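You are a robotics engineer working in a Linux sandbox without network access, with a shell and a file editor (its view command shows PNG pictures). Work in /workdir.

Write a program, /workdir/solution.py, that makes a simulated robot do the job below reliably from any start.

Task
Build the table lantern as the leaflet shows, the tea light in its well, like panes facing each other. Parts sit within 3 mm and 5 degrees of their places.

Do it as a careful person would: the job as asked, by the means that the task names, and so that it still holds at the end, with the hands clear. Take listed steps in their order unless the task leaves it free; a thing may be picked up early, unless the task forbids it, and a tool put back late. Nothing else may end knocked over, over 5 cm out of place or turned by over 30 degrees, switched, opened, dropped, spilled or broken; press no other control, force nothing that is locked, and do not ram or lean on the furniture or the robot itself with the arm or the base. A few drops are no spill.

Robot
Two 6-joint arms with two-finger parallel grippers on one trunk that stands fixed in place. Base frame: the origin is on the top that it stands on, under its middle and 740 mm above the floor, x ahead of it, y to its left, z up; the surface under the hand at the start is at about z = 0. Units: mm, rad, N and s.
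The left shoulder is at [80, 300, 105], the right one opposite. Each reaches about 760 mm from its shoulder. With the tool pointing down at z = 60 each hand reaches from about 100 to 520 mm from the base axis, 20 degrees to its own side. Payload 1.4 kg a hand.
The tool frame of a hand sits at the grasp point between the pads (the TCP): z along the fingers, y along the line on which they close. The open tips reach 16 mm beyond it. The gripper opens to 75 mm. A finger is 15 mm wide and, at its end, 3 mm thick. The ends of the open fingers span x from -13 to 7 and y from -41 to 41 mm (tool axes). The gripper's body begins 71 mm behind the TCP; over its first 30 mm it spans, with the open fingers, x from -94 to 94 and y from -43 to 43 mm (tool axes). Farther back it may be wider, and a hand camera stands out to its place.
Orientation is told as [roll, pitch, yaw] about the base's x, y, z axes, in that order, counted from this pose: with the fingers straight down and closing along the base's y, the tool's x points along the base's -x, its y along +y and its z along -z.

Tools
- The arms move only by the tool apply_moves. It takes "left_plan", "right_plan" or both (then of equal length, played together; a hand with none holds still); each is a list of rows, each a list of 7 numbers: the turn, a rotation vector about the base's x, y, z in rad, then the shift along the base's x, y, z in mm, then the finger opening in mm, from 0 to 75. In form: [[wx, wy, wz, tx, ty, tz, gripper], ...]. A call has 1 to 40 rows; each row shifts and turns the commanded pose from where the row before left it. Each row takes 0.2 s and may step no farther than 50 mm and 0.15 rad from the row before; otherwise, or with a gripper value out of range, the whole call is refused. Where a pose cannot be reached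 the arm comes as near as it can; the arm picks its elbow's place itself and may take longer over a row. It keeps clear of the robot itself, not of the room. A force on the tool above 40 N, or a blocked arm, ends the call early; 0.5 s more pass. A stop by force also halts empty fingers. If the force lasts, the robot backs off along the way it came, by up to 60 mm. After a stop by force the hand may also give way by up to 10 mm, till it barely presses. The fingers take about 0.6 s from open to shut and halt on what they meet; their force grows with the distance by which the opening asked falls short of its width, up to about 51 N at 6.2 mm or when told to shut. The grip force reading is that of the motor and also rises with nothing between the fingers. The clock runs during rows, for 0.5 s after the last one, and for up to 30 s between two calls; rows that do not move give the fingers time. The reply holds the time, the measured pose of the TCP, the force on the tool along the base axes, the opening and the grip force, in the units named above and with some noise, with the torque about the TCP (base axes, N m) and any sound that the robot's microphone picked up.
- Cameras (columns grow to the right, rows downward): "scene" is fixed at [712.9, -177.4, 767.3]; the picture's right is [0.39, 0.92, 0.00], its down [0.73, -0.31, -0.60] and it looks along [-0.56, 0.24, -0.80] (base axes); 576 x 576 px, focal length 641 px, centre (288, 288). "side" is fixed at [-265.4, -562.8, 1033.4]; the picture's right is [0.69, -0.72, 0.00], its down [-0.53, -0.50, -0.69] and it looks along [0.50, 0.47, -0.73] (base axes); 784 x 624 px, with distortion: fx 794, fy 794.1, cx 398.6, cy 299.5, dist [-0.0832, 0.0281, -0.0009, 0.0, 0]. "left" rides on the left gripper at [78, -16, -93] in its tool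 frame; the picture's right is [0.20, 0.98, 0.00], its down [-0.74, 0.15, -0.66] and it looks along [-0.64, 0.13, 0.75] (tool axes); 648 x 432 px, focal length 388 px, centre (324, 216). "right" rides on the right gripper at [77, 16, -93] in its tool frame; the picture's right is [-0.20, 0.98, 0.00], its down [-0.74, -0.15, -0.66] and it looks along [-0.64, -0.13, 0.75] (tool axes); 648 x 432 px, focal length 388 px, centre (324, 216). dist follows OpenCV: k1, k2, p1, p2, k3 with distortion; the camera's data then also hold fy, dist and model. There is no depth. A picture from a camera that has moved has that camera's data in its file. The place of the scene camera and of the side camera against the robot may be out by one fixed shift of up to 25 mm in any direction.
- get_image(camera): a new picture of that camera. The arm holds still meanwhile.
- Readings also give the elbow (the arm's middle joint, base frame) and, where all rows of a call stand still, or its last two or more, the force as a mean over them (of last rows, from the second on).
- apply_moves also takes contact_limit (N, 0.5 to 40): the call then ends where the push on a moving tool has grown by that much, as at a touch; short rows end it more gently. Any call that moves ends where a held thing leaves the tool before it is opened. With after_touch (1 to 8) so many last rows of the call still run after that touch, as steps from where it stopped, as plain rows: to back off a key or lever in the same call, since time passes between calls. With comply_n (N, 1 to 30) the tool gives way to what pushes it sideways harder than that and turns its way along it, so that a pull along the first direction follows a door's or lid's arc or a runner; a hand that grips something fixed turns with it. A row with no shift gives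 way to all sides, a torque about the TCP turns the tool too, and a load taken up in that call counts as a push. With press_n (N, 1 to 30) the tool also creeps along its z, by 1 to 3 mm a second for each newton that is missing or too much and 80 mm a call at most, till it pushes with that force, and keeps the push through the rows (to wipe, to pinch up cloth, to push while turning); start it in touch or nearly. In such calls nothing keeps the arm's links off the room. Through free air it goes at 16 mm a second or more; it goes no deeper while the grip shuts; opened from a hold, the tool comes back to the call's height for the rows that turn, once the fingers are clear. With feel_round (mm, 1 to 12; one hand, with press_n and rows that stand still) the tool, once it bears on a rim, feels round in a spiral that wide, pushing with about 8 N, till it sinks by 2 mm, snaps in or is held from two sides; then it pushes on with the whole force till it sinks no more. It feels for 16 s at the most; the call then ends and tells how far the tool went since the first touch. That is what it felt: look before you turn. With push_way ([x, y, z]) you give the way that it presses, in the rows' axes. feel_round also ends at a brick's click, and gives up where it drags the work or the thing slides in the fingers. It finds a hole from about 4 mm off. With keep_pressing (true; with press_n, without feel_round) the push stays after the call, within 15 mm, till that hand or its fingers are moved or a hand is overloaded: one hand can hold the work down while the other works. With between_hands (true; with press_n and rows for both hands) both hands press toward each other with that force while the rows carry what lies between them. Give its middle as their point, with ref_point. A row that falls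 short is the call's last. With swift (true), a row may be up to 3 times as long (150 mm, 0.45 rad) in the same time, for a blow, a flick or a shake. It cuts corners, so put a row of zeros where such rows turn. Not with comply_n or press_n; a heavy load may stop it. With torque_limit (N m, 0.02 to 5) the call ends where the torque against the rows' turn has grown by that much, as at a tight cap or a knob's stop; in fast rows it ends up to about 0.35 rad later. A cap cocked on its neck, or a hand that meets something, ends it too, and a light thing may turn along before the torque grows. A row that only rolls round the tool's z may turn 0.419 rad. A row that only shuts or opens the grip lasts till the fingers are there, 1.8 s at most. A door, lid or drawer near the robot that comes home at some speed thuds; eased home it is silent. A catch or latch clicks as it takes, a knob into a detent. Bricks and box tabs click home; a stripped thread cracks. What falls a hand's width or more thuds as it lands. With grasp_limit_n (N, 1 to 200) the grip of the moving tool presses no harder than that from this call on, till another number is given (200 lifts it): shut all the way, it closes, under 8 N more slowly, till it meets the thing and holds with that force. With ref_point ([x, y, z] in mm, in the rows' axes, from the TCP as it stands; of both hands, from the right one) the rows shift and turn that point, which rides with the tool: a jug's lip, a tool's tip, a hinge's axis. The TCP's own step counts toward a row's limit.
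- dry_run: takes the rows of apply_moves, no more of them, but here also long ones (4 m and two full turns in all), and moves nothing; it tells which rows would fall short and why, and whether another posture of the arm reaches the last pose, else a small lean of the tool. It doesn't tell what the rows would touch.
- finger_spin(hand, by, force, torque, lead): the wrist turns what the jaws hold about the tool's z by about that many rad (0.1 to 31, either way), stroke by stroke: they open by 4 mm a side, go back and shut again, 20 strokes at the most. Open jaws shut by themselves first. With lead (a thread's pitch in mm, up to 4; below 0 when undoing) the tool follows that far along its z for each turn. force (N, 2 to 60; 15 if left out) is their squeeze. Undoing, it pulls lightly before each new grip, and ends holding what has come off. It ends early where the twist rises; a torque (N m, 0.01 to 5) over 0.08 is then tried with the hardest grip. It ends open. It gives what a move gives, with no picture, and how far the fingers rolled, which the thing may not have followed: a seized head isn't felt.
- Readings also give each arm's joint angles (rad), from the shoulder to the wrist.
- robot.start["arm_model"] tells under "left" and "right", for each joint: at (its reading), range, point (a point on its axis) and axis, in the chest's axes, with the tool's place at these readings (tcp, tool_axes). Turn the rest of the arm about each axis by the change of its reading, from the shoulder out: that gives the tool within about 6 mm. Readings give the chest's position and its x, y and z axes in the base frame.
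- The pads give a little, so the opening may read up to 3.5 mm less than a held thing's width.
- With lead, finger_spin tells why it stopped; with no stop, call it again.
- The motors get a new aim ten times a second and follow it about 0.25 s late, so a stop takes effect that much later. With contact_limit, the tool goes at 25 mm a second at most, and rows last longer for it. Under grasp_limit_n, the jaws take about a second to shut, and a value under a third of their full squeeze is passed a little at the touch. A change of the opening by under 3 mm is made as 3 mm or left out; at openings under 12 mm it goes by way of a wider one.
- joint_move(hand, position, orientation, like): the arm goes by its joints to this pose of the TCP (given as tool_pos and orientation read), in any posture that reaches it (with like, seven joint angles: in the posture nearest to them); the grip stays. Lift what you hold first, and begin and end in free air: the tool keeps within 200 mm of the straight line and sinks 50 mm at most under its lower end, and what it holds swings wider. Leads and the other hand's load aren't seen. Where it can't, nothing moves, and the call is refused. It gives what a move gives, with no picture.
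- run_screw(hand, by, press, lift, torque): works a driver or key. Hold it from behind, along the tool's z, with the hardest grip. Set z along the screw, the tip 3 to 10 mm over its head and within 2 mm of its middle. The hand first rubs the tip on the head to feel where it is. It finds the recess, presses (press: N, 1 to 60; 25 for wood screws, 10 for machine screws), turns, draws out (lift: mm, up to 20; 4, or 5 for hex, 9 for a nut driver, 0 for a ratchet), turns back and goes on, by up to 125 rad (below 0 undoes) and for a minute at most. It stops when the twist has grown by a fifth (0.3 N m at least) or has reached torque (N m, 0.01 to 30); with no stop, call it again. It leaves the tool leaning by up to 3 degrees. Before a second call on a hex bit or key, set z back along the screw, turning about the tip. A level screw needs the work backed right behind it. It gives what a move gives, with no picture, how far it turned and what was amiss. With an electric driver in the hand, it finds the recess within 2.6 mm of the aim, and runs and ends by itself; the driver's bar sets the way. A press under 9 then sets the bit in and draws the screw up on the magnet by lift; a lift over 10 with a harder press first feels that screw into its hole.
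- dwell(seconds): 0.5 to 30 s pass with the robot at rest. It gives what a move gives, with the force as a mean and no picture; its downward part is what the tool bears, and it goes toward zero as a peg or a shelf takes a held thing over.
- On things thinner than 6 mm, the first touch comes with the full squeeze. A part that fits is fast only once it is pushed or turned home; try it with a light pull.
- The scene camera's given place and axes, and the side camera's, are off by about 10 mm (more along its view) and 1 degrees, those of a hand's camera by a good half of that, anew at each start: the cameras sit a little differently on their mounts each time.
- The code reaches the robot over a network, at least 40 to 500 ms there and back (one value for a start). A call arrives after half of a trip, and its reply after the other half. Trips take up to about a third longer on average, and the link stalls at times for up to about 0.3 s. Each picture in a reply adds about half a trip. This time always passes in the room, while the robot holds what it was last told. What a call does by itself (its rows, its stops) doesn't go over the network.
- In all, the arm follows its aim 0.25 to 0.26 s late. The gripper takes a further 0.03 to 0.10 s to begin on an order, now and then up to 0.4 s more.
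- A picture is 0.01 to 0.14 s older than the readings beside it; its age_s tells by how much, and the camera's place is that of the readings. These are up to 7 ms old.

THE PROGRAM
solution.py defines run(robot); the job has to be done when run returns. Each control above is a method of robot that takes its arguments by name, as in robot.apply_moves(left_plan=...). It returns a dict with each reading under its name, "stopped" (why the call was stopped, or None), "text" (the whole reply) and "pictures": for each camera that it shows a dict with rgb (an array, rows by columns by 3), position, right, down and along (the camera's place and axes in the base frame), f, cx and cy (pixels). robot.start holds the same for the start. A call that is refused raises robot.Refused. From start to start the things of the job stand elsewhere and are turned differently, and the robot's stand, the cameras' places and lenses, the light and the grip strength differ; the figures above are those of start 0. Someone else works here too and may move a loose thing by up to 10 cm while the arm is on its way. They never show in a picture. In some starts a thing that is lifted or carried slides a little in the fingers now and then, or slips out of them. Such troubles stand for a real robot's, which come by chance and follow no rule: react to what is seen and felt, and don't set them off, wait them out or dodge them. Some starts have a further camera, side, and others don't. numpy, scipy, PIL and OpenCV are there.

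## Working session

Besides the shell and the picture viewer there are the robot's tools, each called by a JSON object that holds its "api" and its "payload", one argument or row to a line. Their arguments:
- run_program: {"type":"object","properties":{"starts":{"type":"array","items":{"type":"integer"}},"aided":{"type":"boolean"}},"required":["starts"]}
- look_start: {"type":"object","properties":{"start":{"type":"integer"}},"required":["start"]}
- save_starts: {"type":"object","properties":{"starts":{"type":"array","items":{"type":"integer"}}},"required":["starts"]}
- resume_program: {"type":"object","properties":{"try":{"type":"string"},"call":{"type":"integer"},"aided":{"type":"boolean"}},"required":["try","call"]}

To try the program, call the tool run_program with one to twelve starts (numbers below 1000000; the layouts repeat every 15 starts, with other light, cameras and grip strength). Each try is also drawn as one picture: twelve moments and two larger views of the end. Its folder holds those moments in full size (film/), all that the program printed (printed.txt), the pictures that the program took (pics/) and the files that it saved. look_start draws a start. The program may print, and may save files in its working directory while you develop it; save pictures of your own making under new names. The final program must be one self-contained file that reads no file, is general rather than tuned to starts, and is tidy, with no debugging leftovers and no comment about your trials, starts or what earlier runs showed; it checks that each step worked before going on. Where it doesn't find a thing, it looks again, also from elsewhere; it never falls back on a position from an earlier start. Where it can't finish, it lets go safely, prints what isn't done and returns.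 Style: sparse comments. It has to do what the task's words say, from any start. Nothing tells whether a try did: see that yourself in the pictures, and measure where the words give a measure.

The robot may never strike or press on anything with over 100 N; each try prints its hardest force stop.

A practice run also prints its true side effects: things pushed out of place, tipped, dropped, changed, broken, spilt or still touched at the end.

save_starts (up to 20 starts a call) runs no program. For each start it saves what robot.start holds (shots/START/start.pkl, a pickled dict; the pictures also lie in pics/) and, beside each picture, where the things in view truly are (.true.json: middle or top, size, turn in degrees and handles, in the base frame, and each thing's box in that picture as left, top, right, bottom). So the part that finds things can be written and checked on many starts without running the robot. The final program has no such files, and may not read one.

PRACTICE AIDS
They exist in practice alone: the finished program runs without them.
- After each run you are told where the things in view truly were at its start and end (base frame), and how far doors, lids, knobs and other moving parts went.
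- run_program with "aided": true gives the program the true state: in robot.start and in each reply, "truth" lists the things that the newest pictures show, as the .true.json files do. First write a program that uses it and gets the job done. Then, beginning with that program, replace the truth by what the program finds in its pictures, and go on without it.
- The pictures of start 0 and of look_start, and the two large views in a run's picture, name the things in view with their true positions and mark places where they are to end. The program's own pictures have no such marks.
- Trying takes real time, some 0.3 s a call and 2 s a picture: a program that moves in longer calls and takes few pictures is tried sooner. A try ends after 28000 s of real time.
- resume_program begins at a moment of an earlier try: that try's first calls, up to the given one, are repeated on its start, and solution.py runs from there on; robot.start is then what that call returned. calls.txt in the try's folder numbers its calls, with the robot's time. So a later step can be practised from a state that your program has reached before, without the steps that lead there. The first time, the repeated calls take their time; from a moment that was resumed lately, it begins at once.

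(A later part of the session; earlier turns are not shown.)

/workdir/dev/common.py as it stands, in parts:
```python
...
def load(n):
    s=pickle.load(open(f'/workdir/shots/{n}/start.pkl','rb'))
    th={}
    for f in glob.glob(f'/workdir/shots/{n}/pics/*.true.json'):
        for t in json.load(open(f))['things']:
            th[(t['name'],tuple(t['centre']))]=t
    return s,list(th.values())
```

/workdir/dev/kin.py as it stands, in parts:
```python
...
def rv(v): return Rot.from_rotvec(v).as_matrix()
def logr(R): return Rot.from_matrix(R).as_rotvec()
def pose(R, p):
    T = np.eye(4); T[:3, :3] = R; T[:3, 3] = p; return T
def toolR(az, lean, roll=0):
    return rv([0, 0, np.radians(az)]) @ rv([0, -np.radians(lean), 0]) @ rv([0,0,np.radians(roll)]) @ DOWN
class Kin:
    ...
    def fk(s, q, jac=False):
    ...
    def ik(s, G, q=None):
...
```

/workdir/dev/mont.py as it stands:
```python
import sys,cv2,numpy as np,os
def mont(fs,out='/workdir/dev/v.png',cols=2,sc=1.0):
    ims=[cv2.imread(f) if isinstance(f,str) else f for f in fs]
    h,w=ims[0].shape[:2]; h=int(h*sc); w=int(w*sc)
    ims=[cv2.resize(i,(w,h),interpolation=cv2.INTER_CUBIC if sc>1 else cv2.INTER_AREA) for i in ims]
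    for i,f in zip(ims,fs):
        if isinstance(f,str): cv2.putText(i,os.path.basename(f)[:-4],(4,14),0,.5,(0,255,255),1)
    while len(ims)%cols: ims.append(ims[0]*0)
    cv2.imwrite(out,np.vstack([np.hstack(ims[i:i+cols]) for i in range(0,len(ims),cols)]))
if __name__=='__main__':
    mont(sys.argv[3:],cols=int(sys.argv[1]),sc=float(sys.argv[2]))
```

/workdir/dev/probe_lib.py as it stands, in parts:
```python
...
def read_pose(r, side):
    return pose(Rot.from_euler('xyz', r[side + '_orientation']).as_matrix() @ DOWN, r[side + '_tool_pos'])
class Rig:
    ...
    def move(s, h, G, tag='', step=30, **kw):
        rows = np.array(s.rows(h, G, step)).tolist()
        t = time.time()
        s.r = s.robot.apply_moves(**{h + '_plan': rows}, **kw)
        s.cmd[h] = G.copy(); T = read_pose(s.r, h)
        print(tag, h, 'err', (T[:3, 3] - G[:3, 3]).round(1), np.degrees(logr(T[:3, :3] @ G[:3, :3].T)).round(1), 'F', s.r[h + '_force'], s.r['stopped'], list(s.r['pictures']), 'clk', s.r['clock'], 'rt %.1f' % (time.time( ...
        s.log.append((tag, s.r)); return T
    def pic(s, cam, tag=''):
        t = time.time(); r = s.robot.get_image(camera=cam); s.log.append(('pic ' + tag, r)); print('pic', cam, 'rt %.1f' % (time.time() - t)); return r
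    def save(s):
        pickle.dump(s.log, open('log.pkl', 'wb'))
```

View /workdir/dev/v.png

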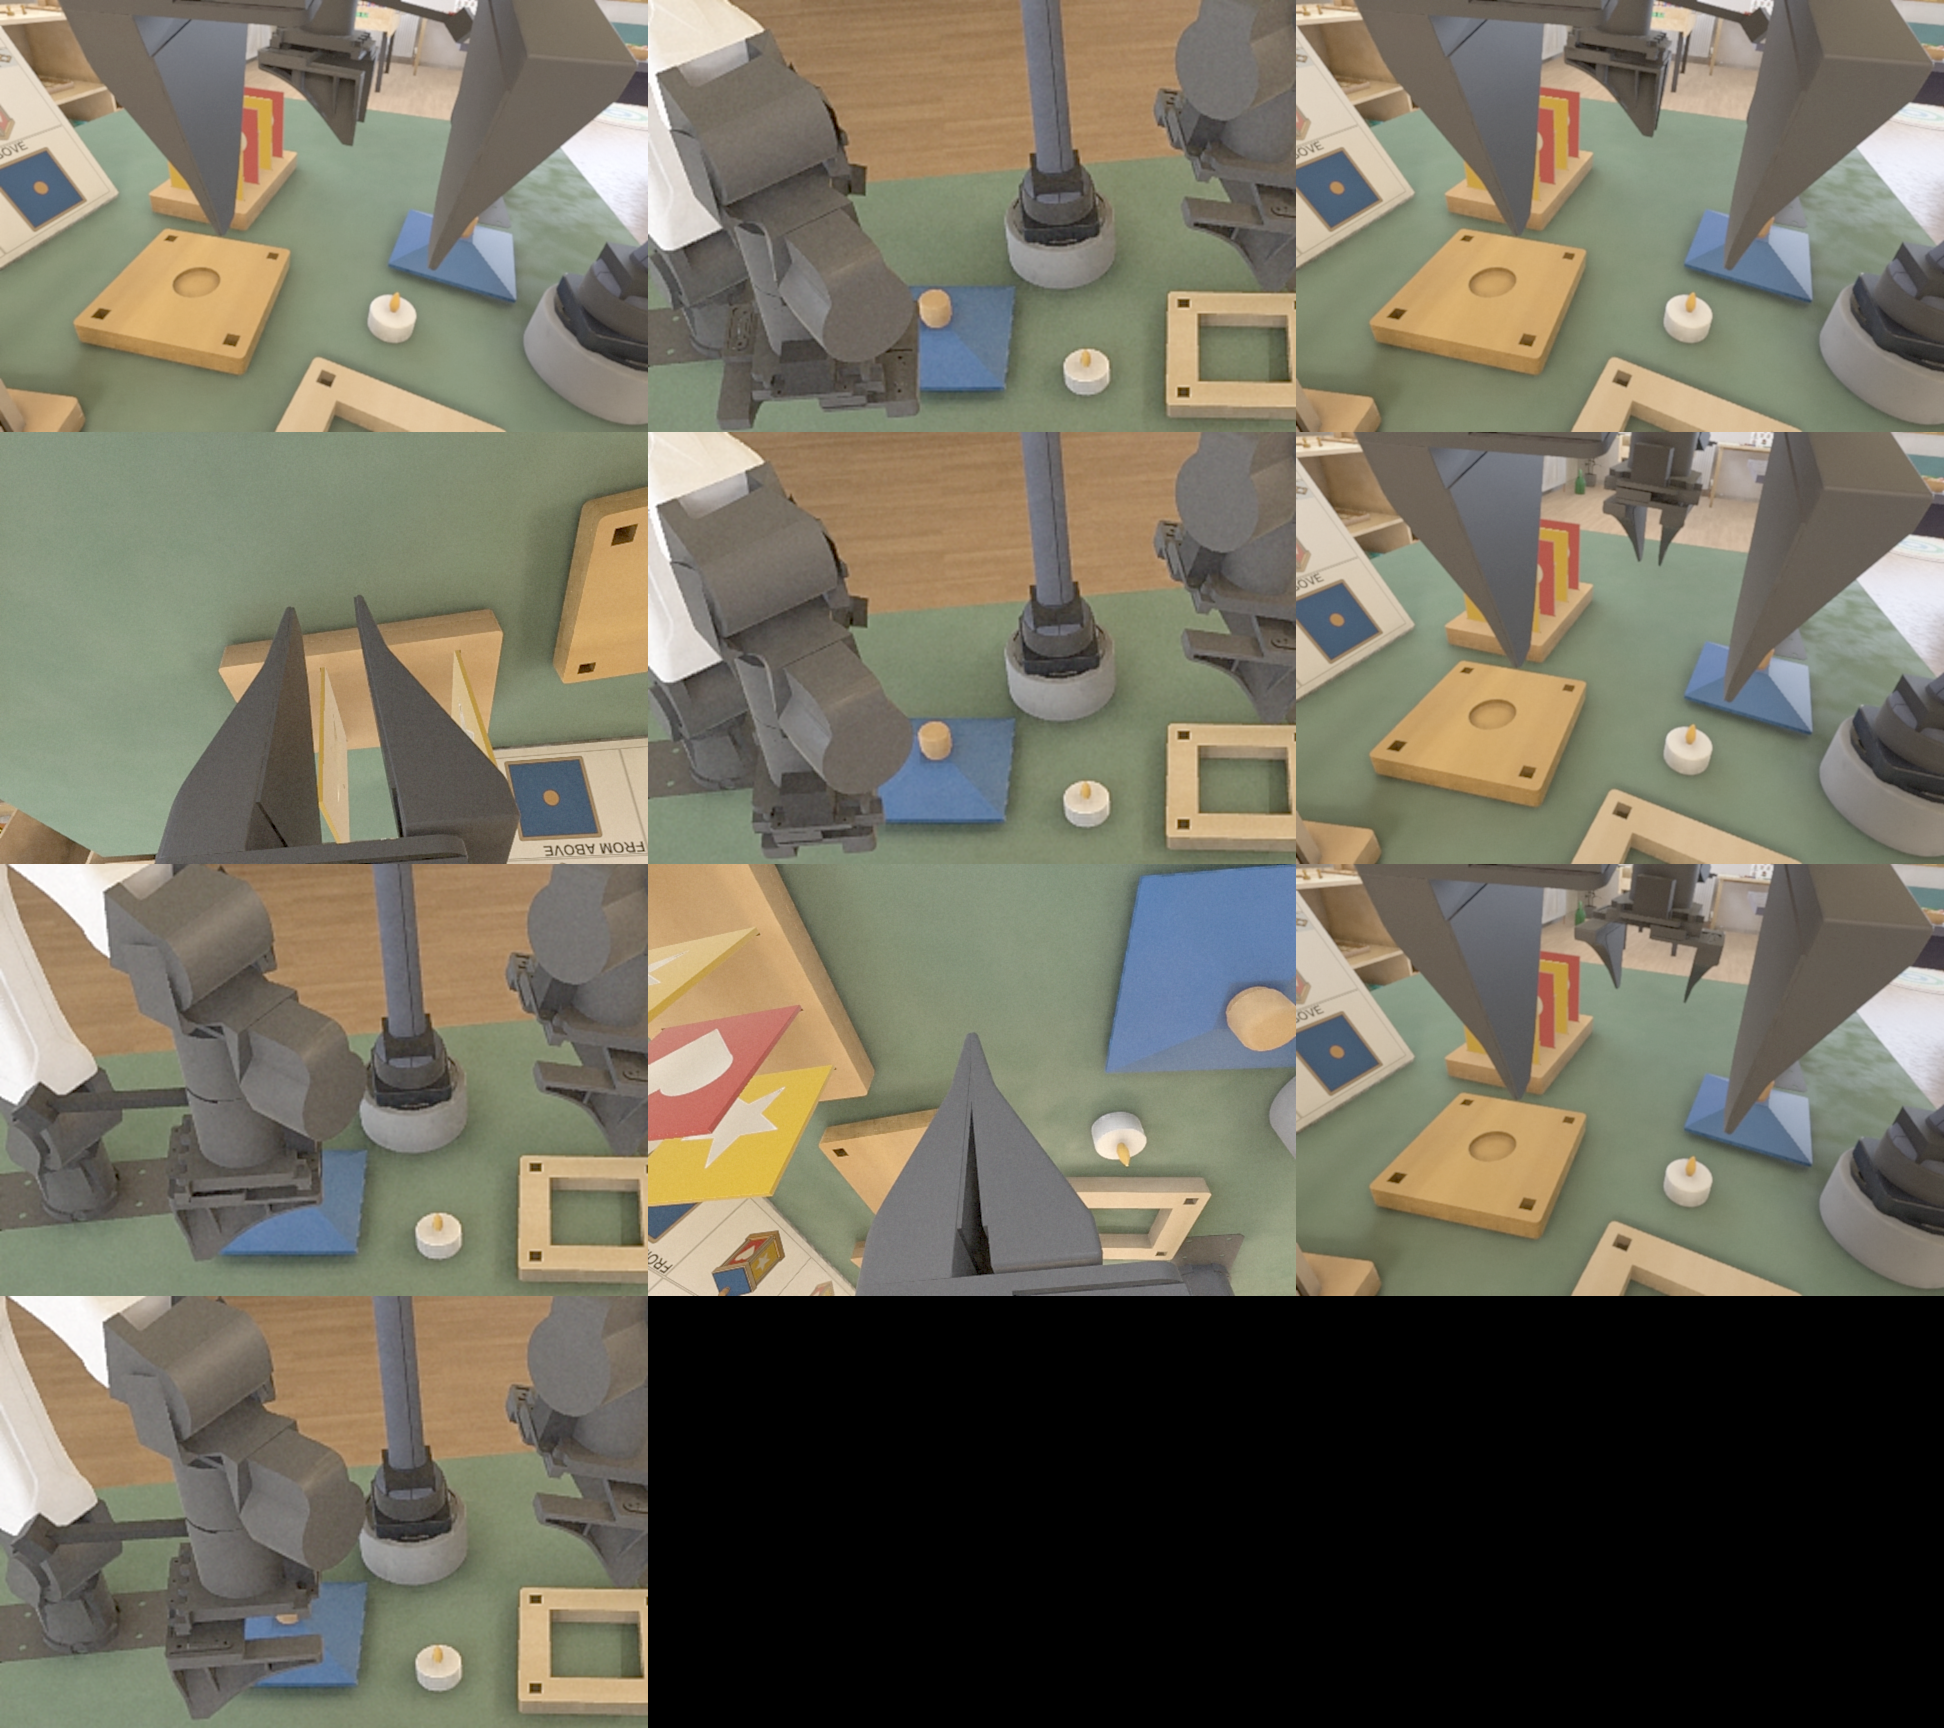

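```bash
cd /workdir/dev && cat > p3.py <<'E'
def run(robot):
    g = Rig(robot)
    np.set_printoptions(precision=2, suppress=True, linewidth=200)
    K = {h: Kin(robot.start['arm_model'][h], np.array(robot.start['chest position'])) for h in ('left', 'right')}
    h = 'right'; out = []
    def path(Ts, **kw):
        rows = []
        for T in Ts:
            rows += g.rows(h, T); g.cmd[h] = T.copy()
        g.r = robot.apply_moves(right_plan=np.array(rows).tolist(), **kw); g.log.append(('m', g.r))
        T = read_pose(g.r, h); G = g.cmd[h]
        return np.r_[T[:3, 3] - G[:3, 3], np.degrees(logr(T[:3, :3] @ G[:3, :3].T))]
    def sh(T, d):
        T = T.copy(); T[:3, 3] += d; return T
    def rep(tag, es, full=False):
        es = np.array(es); out.append(f'{tag} mean {es.mean(0)} sd {es.std(0)}' + ('\n' + str(es[:, :3].T) if full else ''))
    try:
        for a, y in (('left', 300), ('right', -300)):
            p = g.cmd[a][:3, 3]
            g.move(a, pose(toolR(0, 15), [p[0], p[1], 185]), 'up')
        G = pose(toolR(45, 10), [310, -20, 110])
        g.move(h, sh(G, [0, 0, 50]) , 'a'); g.move(h, G, 'a')
        q0 = K[h].ik(G)[0]
        rep('zero', [path([G]) for i in range(5)], 1)
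        rep('tiny1', [path([sh(G, [0, 0, .01 * (i % 2 * 2 - 1)])]) for i in range(16)], 1)
        rep('tiny8', [path([sh(G, [0, 0, .01 * (j % 2 * 2 - 1)]) for j in range(8)]) for i in range(8)], 1)
        rng = np.random.default_rng(0)
        es = []
        for i in range(10):
            path([K[h].fk(q0 + rng.choice([-.04, .04], 6))])
            es.append(path([G])); g.pic(h)
        rep('plain', es)
        es = []
        for i in range(10):
            es.append(path([K[h].fk(q0 + rng.choice([-.04, .04], 6))] + [K[h].fk(q0 + a * 1e-3) for a in (20, -17, 14, -12, 10, -8, 6, -4, 0)])); g.pic(h)
        rep('dither', es)
        for n, kw in ((2, {}), (10, {}), (2, dict(contact_limit=20))):
            es = []
            for i in range(8):
                path([sh(G, [0, 0, 40]), sh(G, [0, 0, 25]), sh(G, [0, 0, 10])])
                a = read_pose(g.r, h)[:3, 3] - g.cmd[h][:3, 3]
                e = path([sh(G, [0, 0, z]) for z in np.linspace(10, 0, n + 1)[1:]], **kw)
                es.append(np.r_[e[:3], e[:3] - a])
            rep(f'down{n}{kw}', es)
        path([sh(G, [0, 0, 40]), sh(G, [0, 0, 25])])
        rep('steps', [path([sh(G, [0, 0, z])]) for z in range(24, 0, -1)], 1)
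    finally:
        print('\n'.join(out))
        g.save()
E
cat kin.py probe_lib.py p3.py > ../solution.py
```

```text
(no output)
```

{"api": "run_program", "payload": {
  "starts": [10],
  "aided": true
}}

```text
start 10: the program ran to its end; ended at 223 s after 156 calls; force stops 0; side effects: none; picture: runs/005_start10/film.png
truly, at the start (base frame, mm): lantern base middle [338.0, 5.0, 10.0], turned -93.0 degrees; grooved post middle [339.0, 240.0, 77.0], turned -79.0 degrees; grooved post middle [350.0, 177.0, 77.0], turned -79.0 degrees; grooved post middle [413.0, 189.0, 77.0], turned -79.0 degrees; grooved post middle [402.0, 252.0, 77.0], turned -79.0 degrees; star pane middle [394.0, -117.0, 64.0], turned 7.0 degrees; heart pane middle [399.0, -161.0, 64.0], turned 7.0 degrees; star pane middle [404.0, -206.0, 64.0], turned 7.0 degrees; heart pane middle [410.0, -251.0, 64.0], turned 7.0 degrees; battery tea light middle [170.0, -52.0, 19.0], turned -99.0 degrees; top frame middle [149.0, 126.0, 8.0], turned -70.0 degrees; lantern roof middle [226.0, -232.0, 28.0], turned -128.0 degrees; post holder middle [376.0, 215.0, 11.0], turned -79.0 degrees; pane holder middle [402.0, -184.0, 12.0], turned -83.0 degrees; leaflet middle [607.0, -16.0, 133.0], turned -90.0 degrees
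truly, at the end (base frame, mm): lantern base middle [338.0, 5.0, 10.0], turned -93.0 degrees; grooved post middle [339.0, 240.0, 77.0], turned -79.0 degrees; grooved post middle [350.0, 177.0, 77.0], turned -79.0 degrees; grooved post middle [413.0, 189.0, 77.0], turned -79.0 degrees; grooved post middle [402.0, 252.0, 77.0], turned -79.0 degrees; star pane middle [394.0, -117.0, 64.0], turned 7.0 degrees; heart pane middle [399.0, -161.0, 64.0], turned 7.0 degrees; star pane middle [404.0, -206.0, 64.0], turned 7.0 degrees; heart pane middle [410.0, -251.0, 64.0], turned 7.0 degrees; battery tea light middle [170.0, -52.0, 19.0], turned -99.0 degrees; top frame middle [149.0, 126.0, 8.0], turned -70.0 degrees; lantern roof middle [226.0, -232.0, 28.0], turned -128.0 degrees; post holder middle [376.0, 215.0, 11.0], turned -79.0 degrees; pane holder middle [402.0, -184.0, 12.0], turned -83.0 degrees; leaflet middle [607.0, -16.0, 133.0], turned -90.0 degrees
up left err [-1.  -1.3 -3.4] [-0.2  0.9 -0.2] F [-0.8, 1.4, -1.7] None [] clk 1.3 rt 0.7
up right err [-0.1  0.4 -1.7] [0.2 0.5 0.2] F [8.1, 0.1, 4.8] None [] clk 2.8 rt 0.7
a right err [ 0.1 -1.4  0.3] [ 0.3 -0.4 -0.3] F [-4.2, -5.7, -3.7] None [] clk 5.7 rt 1.3
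a right err [ 0.4  0.1 -2.3] [-0.4  0.3 -0.2] F [4.5, 5.9, 2.0] None [] clk 7.0 rt 0.7
pic right rt 0.6
pic right rt 0.7
pic right rt 0.5
pic right rt 0.6
pic right rt 0.5
pic right rt 0.6
pic right rt 0.5
pic right rt 0.6
pic right rt 0.5
pic right rt 0.6
pic right rt 0.5
pic right rt 0.6
pic right rt 0.5
pic right rt 0.6
pic right rt 0.5
pic right rt 0.7
pic right rt 0.5
pic right rt 0.6
pic right rt 0.6
pic right rt 0.6
zero mean [ 0.4   0.1  -2.5  -0.39  0.31 -0.2 ] sd [0. 0. 0. 0. 0. 0.]
[[ 0.4  0.4  0.4  0.4  0.4]
 [ 0.1  0.1  0.1  0.1  0.1]
 [-2.5 -2.5 -2.5 -2.5 -2.5]]
tiny1 mean [ 0.4   0.1  -2.5  -0.39  0.31 -0.2 ] sd [0.   0.   0.01 0.   0.   0.  ]
[[ 0.4   0.4   0.4   0.4   0.4   0.4   0.4   0.4   0.4   0.4   0.4   0.4   0.4   0.4   0.4   0.4 ]
 [ 0.1   0.1   0.1   0.1   0.1   0.1   0.1   0.1   0.1   0.1   0.1   0.1   0.1   0.1   0.1   0.1 ]
 [-2.49 -2.51 -2.49 -2.51 -2.49 -2.51 -2.49 -2.51 -2.49 -2.51 -2.49 -2.51 -2.49 -2.51 -2.49 -2.51]]
tiny8 mean [ 0.3   0.1  -2.51 -0.39  0.31 -0.2 ] sd [0. 0. 0. 0. 0. 0.]
[[ 0.3   0.3   0.3   0.3   0.3   0.3   0.3   0.3 ]
 [ 0.1   0.1   0.1   0.1   0.1   0.1   0.1   0.1 ]
 [-2.51 -2.51 -2.51 -2.51 -2.51 -2.51 -2.51 -2.51]]
plain mean [-0.15  0.42 -2.   -0.27  0.17  0.03] sd [1.79 1.27 5.74 0.85 0.58 0.45]
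dither mean [ 0.41  0.14 -0.64 -0.09  0.09  0.07] sd [0.8  0.69 0.99 0.12 0.12 0.08]
down2{} mean [ 1.25  0.55  0.97 -0.2  -0.11 -1.16] sd [0.42 0.28 0.91 0.5  0.29 0.87]
down10{} mean [ 1.44  0.4   0.61  0.07 -0.05 -0.31] sd [0.25 0.39 0.81 0.69 0.62 1.79]
down2{'contact_limit': 20} mean [ 1.27  0.77  0.45 -0.13 -0.05 -1.04] sd [0.24 0.49 0.81 0.48 0.71 0.99]
steps mean [ 1.48  0.42  1.12 -0.13 -0.03 -0.05] sd [0.32 0.31 1.31 0.12 0.12 0.06]
[[ 2.   1.5  1.7  1.   1.3  0.9  1.3  1.1  1.6  1.3  1.7  1.7  1.9  2.2  1.3  1.5  1.3  1.3  1.9  1.3  1.5  1.6  1.   1.6]
 [ 0.6 -0.1  0.   0.   0.1  0.9  0.3  0.3  1.   0.7  0.9  0.8  0.9  0.3  0.3  0.6  0.2  0.2  0.6  0.1  0.3  0.3  0.4  0.3]
 [ 4.   2.3  3.   2.   2.8  2.3  1.8  1.3  2.3  1.3  1.8  1.   1.9  1.1 -0.1  0.  -0.3  0.8  0.4 -0.9 -0.2 -0.2 -0.9 -0.6]]
```

```bash
cd /workdir/dev && cat > plan0.py <<'E'
def fk_many(K, Q):
    Q = np.atleast_2d(Q); n = len(Q); T = np.tile(np.eye(4), (n, 1, 1)); out = []
    for i in range(6):
        R = Rot.from_rotvec(np.outer(Q[:, i] - K.at[i], K.ax[i])).as_matrix()
        S = np.tile(np.eye(4), (n, 1, 1)); S[:, :3, :3] = R; S[:, :3, 3] = K.pt[i] - R @ K.pt[i]
        T = T @ S; out.append(T)
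    return out, T @ K.T0
def hand_balls(side, gap):
    cy = -16 if side == 'left' else 16
    b = [(-44, 0, -165, 36), (-44, 0, -125, 34), (-85, 0, -200, 40), (-44, 0, -205, 40), (85, cy, -101, 22), (50, cy * .7, -118, 12), (25, cy * .5, -125, 12), (0, 0, -130, 14)]
    for s in (-1, 1):
        y = gap / 2
        b += [(-2, s * (y + 2), 10, 7), (-4, s * (y + 3), -2, 9), (-9, s * (y + 6), -17, 13), (-16, s * (y + 11), -35, 18), (-20, s * (y + 18), -56, 22), (-48, s * (y + 14), -60, 18), (-74, s * (y + 14), -70, 16)]
        b += [(x, s * yy, -86, 19) for x in (-14, -44, -74) for yy in (16, y + 36)]
    return np.array(b, float)
def balls(K, side, Q, gap):
    L, T = fk_many(K, Q); hb = hand_balls(side, gap)
    P = [np.einsum('nij,kj->nki', T[:, :3, :3], hb[:, :3]) + T[:, None, :3, 3]]; r = [hb[:, 3]]
    J = [L[i][:, :3, :3] @ K.pt[i] + L[i][:, :3, 3] for i in (1, 2, 3)]
    t = np.linspace(0, 1, 6)[None, :, None]
    for a, b in ((0, 1), (1, 2)):
        P.append(J[a][:, None] * (1 - t) + J[b][:, None] * t); r.append(np.full(6, 48.))
    return np.concatenate(P, 1), np.concatenate(r)
def clearance(P, r, boxes):
    c = (P[..., 2] - r).min(1)
    for T, half in boxes:
        d = np.abs((P - T[:3, 3]) @ T[:3, :3]) - half
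        c = np.minimum(c, (np.linalg.norm(np.maximum(d, 0), axis=-1) + np.minimum(d.max(-1), 0) - r).min(1))
    return c
def truth_boxes(th):
    b = [(pose(rv([0, 0, np.radians(t['yaw'])]), t['centre']), np.array(t['size']) / 2) for t in th]
    b.append((pose(np.eye(3), [-30, 0, 300]), np.array([75, 50, 300.])))
    return b
E
cat > p4.py <<'E'
def run(robot):
    g = Rig(robot)
    K = {h: Kin(robot.start['arm_model'][h], np.array(robot.start['chest position'])) for h in ('left', 'right')}
    th = robot.start['truth']; boxes = truth_boxes(th)
    rng = np.random.default_rng(1)
    def camT(p): return pose(Rot.from_matrix(np.array([p['right'], p['down'], p['along']]).T).as_matrix(), p['position'])
    M = {h: np.linalg.inv(g.cmd[h]) @ camT(robot.start['pictures'][h]) for h in K}
    def send(h, Ts):
        rows = []
        for T in Ts:
            rows += g.rows(h, T, 45, .14); g.cmd[h] = T.copy()
        for i in range(0, len(rows), 40):
            g.r = robot.apply_moves(**{h + '_plan': np.array(rows[i:i + 40]).tolist()}); g.log.append(('m', g.r))
            if g.r['stopped']: print(g.r['stopped'])
    def free(h, a, b):
        return clearance(*balls(K[h], h, np.linspace(a, b, 25), 75), boxes).min() > 10
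    def go(h, a, b):
        n = int(np.abs(a - b).max() / .07) + 2
        send(h, [K[h].fk(q) for q in np.linspace(a, b, n)[1:]])
    try:
        for a, y in (('left', 300), ('right', -300)):
            p = g.cmd[a][:3, 3]
            send(a, [pose(toolR(0, 15), [p[0], p[1], 185]), pose(toolR(0, 15), [250, y, 185]), pose(toolR(y / 6, 0), [210, y * 1.6, 100])])
            for gap in (75, 50, 25, 0):
                g.gap[a] = gap; send(a, [g.cmd[a]] * 3); g.log.append(('gap', robot.get_image(camera=a)))
            g.gap[a] = 75
            send(a, [pose(toolR(y / 10, 40), [250, y * 1.3, 260])])
        for h, y in (('left', 300), ('right', -300)):
            park = q = K[h].ik(g.cmd[h])[0]
            mid = K[h].ik(pose(toolR(-y / 7, 40), [250, y * .4, 270]))[0]
            names = ['lantern base'] * 14 + ['battery tea light'] * 2 + (['top frame'] * 3 + ['grooved post'] * 7 + ['post holder'] * 2 if h == 'left' else ['lantern roof'] * 4 + ['star pane', 'heart pane', 'pane holder'] * 2)
            for name in names:
                for it in range(3000):
                    t = rng.choice([t for t in th if t['name'] == name]); c = np.array(t['centre'])
                    d = rng.uniform(160, 300)
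                    if name == 'grooved post': c[2] = 135; d = rng.uniform(50, 90)
                    if 'tea' in name: d = rng.uniform(120, 150)
                    az0 = np.degrees(np.arctan2(c[1] - y, c[0] - 60))
                    R = toolR(az0 + rng.uniform(-90, 90), rng.uniform(0, 40), rng.uniform(-90, 90))
                    v = M[h][:3, :3] @ [rng.uniform(-.2, .2), rng.uniform(-.3, -.15), 1] * d + M[h][:3, 3]
                    q2, m = K[h].ik(pose(R, c - R @ v))
                    if m < .08 or not free(h, q2, mid): continue
                    if not free(h, q, q2): go(h, q, mid); q = mid
                    go(h, q, q2); q = q2
                    g.log.append((name, robot.get_image(camera=h))); break
            go(h, q, mid); go(h, mid, park)
    finally:
        g.save()
E
cat kin.py probe_lib.py plan0.py p4.py > ../solution.py
```

```text
(no output)
```

{"api": "run_program", "payload": {
  "starts": [3,10,8],
  "aided": true
}}

```text
start 3: the program ran to its end; ended at 328 s after 144 calls; force stops 0; side effects: none; picture: runs/006_start3/film.png
truly, at the start (base frame, mm): lantern base middle [329.0, 26.0, 10.0], turned -87.0 degrees; grooved post middle [356.0, 239.0, 77.0], turned -82.0 degrees; grooved post middle [365.0, 175.0, 77.0], turned -82.0 degrees; grooved post middle [428.0, 184.0, 77.0], turned -82.0 degrees; grooved post middle [419.0, 248.0, 77.0], turned -82.0 degrees; star pane middle [391.0, -113.0, 64.0], turned -1.0 degrees; heart pane middle [390.0, -158.0, 64.0], turned -1.0 degrees; star pane middle [389.0, -203.0, 64.0], turned -1.0 degrees; heart pane middle [388.0, -248.0, 64.0], turned -1.0 degrees; battery tea light middle [161.0, 7.0, 19.0], turned -81.0 degrees; top frame middle [158.0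, 144.0, 8.0], turned -99.0 degrees; lantern roof middle [103.0, -115.0, 28.0], turned -98.0 degrees; pane holder middle [390.0, -180.0, 12.0], turned -91.0 degrees; post holder middle [392.0, 212.0, 11.0], turned -82.0 degrees; leaflet middle [610.0, 102.0, 133.0], turned -92.0 degrees
truly, at the end (base frame, mm): lantern base middle [329.0, 26.0, 10.0], turned -87.0 degrees; grooved post middle [356.0, 239.0, 77.0], turned -82.0 degrees; grooved post middle [365.0, 175.0, 77.0], turned -82.0 degrees; grooved post middle [428.0, 184.0, 77.0], turned -82.0 degrees; grooved post middle [419.0, 248.0, 77.0], turned -82.0 degrees; star pane middle [391.0, -113.0, 64.0], turned -1.0 degrees; heart pane middle [390.0, -158.0, 64.0], turned -1.0 degrees; star pane middle [389.0, -203.0, 64.0], turned -1.0 degrees; heart pane middle [388.0, -248.0, 64.0], turned -1.0 degrees; battery tea light middle [161.0, 7.0, 19.0], turned -81.0 degrees; top frame middle [158.0, 144.0, 8.0], turned -99.0 degrees; lantern roof middle [103.0, -115.0, 28.0], turned -98.0 degrees; post holder middle [392.0, 212.0, 11.0], turned -82.0 degrees; pane holder middle [390.0, -180.0, 12.0], turned -91.0 degrees

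start 10: the program ran to its end; ended at 374 s after 149 calls; force stops 0; side effects: none; picture: runs/006_start10/film.png
truly, at the start (base frame, mm): lantern base middle [338.0, 5.0, 10.0], turned -93.0 degrees; grooved post middle [339.0, 240.0, 77.0], turned -79.0 degrees; grooved post middle [350.0, 177.0, 77.0], turned -79.0 degrees; grooved post middle [413.0, 189.0, 77.0], turned -79.0 degrees; grooved post middle [402.0, 252.0, 77.0], turned -79.0 degrees; star pane middle [394.0, -117.0, 64.0], turned 7.0 degrees; heart pane middle [399.0, -161.0, 64.0], turned 7.0 degrees; star pane middle [404.0, -206.0, 64.0], turned 7.0 degrees; heart pane middle [410.0, -251.0, 64.0], turned 7.0 degrees; battery tea light middle [170.0, -52.0, 19.0], turned -99.0 degrees; top frame middle [149.0, 126.0, 8.0], turned -70.0 degrees; lantern roof middle [226.0, -232.0, 28.0], turned -128.0 degrees; post holder middle [376.0, 215.0, 11.0], turned -79.0 degrees; pane holder middle [402.0, -184.0, 12.0], turned -83.0 degrees; leaflet middle [607.0, -16.0, 133.0], turned -90.0 degrees
truly, at the end (base frame, mm): lantern base middle [338.0, 5.0, 10.0], turned -93.0 degrees; grooved post middle [358.0, 247.0, 77.0], turned -81.0 degrees; grooved post middle [368.0, 185.0, 77.0], turned -82.0 degrees; grooved post middle [430.0, 194.0, 77.0], turned -81.0 degrees; grooved post middle [420.0, 257.0, 77.0], turned -81.0 degrees; star pane middle [394.0, -117.0, 64.0], turned 7.0 degrees; heart pane middle [399.0, -161.0, 64.0], turned 7.0 degrees; star pane middle [404.0, -206.0, 64.0], turned 7.0 degrees; heart pane middle [410.0, -251.0, 64.0], turned 7.0 degrees; battery tea light middle [170.0, -52.0, 19.0], turned -99.0 degrees; top frame middle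 [122.0, 128.0, 8.0], turned -78.0 degrees; lantern roof middle [226.0, -232.0, 28.0], turned -128.0 degrees; pane holder middle [402.0, -184.0, 12.0], turned -83.0 degrees; post holder middle [394.0, 221.0, 11.0], turned -81.0 degrees

start 8: the program ran to its end; ended at 350 s after 144 calls; force stops 0; side effects: none; picture: runs/006_start8/film.png
truly, at the start (base frame, mm): lantern base middle [356.0, -6.0, 10.0], turned -102.0 degrees; grooved post middle [350.0, 223.0, 77.0], turned -98.0 degrees; grooved post middle [341.0, 159.0, 77.0], turned -98.0 degrees; grooved post middle [404.0, 150.0, 77.0], turned -98.0 degrees; grooved post middle [413.0, 214.0, 77.0], turned -98.0 degrees; star pane middle [370.0, -149.0, 64.0], turned -3.0 degrees; heart pane middle [368.0, -194.0, 64.0], turned -3.0 degrees; star pane middle [365.0, -238.0, 64.0], turned -3.0 degrees; heart pane middle [363.0, -283.0, 64.0], turned -2.0 degrees; battery tea light middle [176.0, -10.0, 19.0], turned -68.0 degrees; top frame middle [141.0, 132.0, 8.0], turned -113.0 degrees; lantern roof middle [157.0, -147.0, 28.0], turned -92.0 degrees; pane holder middle [367.0, -216.0, 12.0], turned -92.0 degrees; post holder middle [377.0, 186.0, 11.0], turned -98.0 degrees; leaflet middle [582.0, 29.0, 133.0], turned -83.0 degrees
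truly, at the end (base frame, mm): lantern base middle [356.0, -6.0, 10.0], turned -102.0 degrees; grooved post middle [350.0, 223.0, 77.0], turned -98.0 degrees; grooved post middle [341.0, 159.0, 77.0], turned -98.0 degrees; grooved post middle [404.0, 150.0, 77.0], turned -98.0 degrees; grooved post middle [413.0, 214.0, 77.0], turned -98.0 degrees; star pane middle [362.0, -124.0, 64.0], turned 5.0 degrees; heart pane middle [366.0, -168.0, 64.0], turned 5.0 degrees; star pane middle [371.0, -213.0, 64.0], turned 5.0 degrees; heart pane middle [401.0, -264.0, 67.0], turned 25.0 degrees; battery tea light middle [176.0, -10.0, 19.0], turned -68.0 degrees; top frame middle [141.0, 132.0, 8.0], turned -113.0 degrees; lantern roof middle [157.0, -147.0, 28.0], turned -92.0 degrees; pane holder middle [368.0, -195.0, 12.0], turned -85.0 degrees; post holder middle [377.0, 186.0, 11.0], turned -98.0 degrees
```

```bash
cd /workdir/dev; python3 -c "
import pickle,numpy as np,cv2
from mont import mont
ims=[]
for s in (3,10,8):
    L=pickle.load(open(f'../runs/006_start{s}/log.pkl','rb'))
    last={};clk=0
    for i,(tag,r) in enumerate(L):
        if 'clock' in r: clk=r['clock'];m=r
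        for t in r.get('truth',[]):
            if t['name'] in('post holder','pane holder','top frame'):
                if t['name'] in last and last[t['name']]!=t['centre']: print(s,i,tag,clk,t['name'],t['centre'],m['left_tool_pos'],m['right_tool_pos'])
                last[t['name']]=t['centre']
        if tag=='grooved post': ims.append((255*(r['pictures']['left']['rgb'][::-1,::-1,::-1]/255)**.7).astype('uint8'))
print(len(ims))
mont(ims,cols=4,sc=.7)
"
```

```text
10 70 m 175.0 top frame [149.0, 130.0, 8.0] [214.7, 198.7, 27.5] [249.8, -389.1, 258.7]
10 72 m 178.4 top frame [148.0, 110.0, 8.0] [234.5, 177.2, 23.8] [249.8, -389.1, 258.7]
10 74 m 180.3 post holder [393.0, 221.0, 11.0] [286.8, 195.4, 23.6] [249.8, -389.1, 258.7]
10 75 grooved post 180.3 post holder [394.0, 221.0, 11.0] [286.8, 195.4, 23.6] [249.8, -389.1, 258.7]
10 78 m 184.6 top frame [126.0, 125.0, 8.0] [208.3, 189.6, 27.7] [249.8, -389.1, 258.7]
10 80 m 189.9 top frame [122.0, 128.0, 8.0] [120.2, 180.0, 173.9] [249.8, -389.1, 258.7]
8 143 m 345.3 pane holder [368.0, -195.0, 12.0] [254.4, 386.3, 262.7] [243.0, -93.8, 204.5]
21
```

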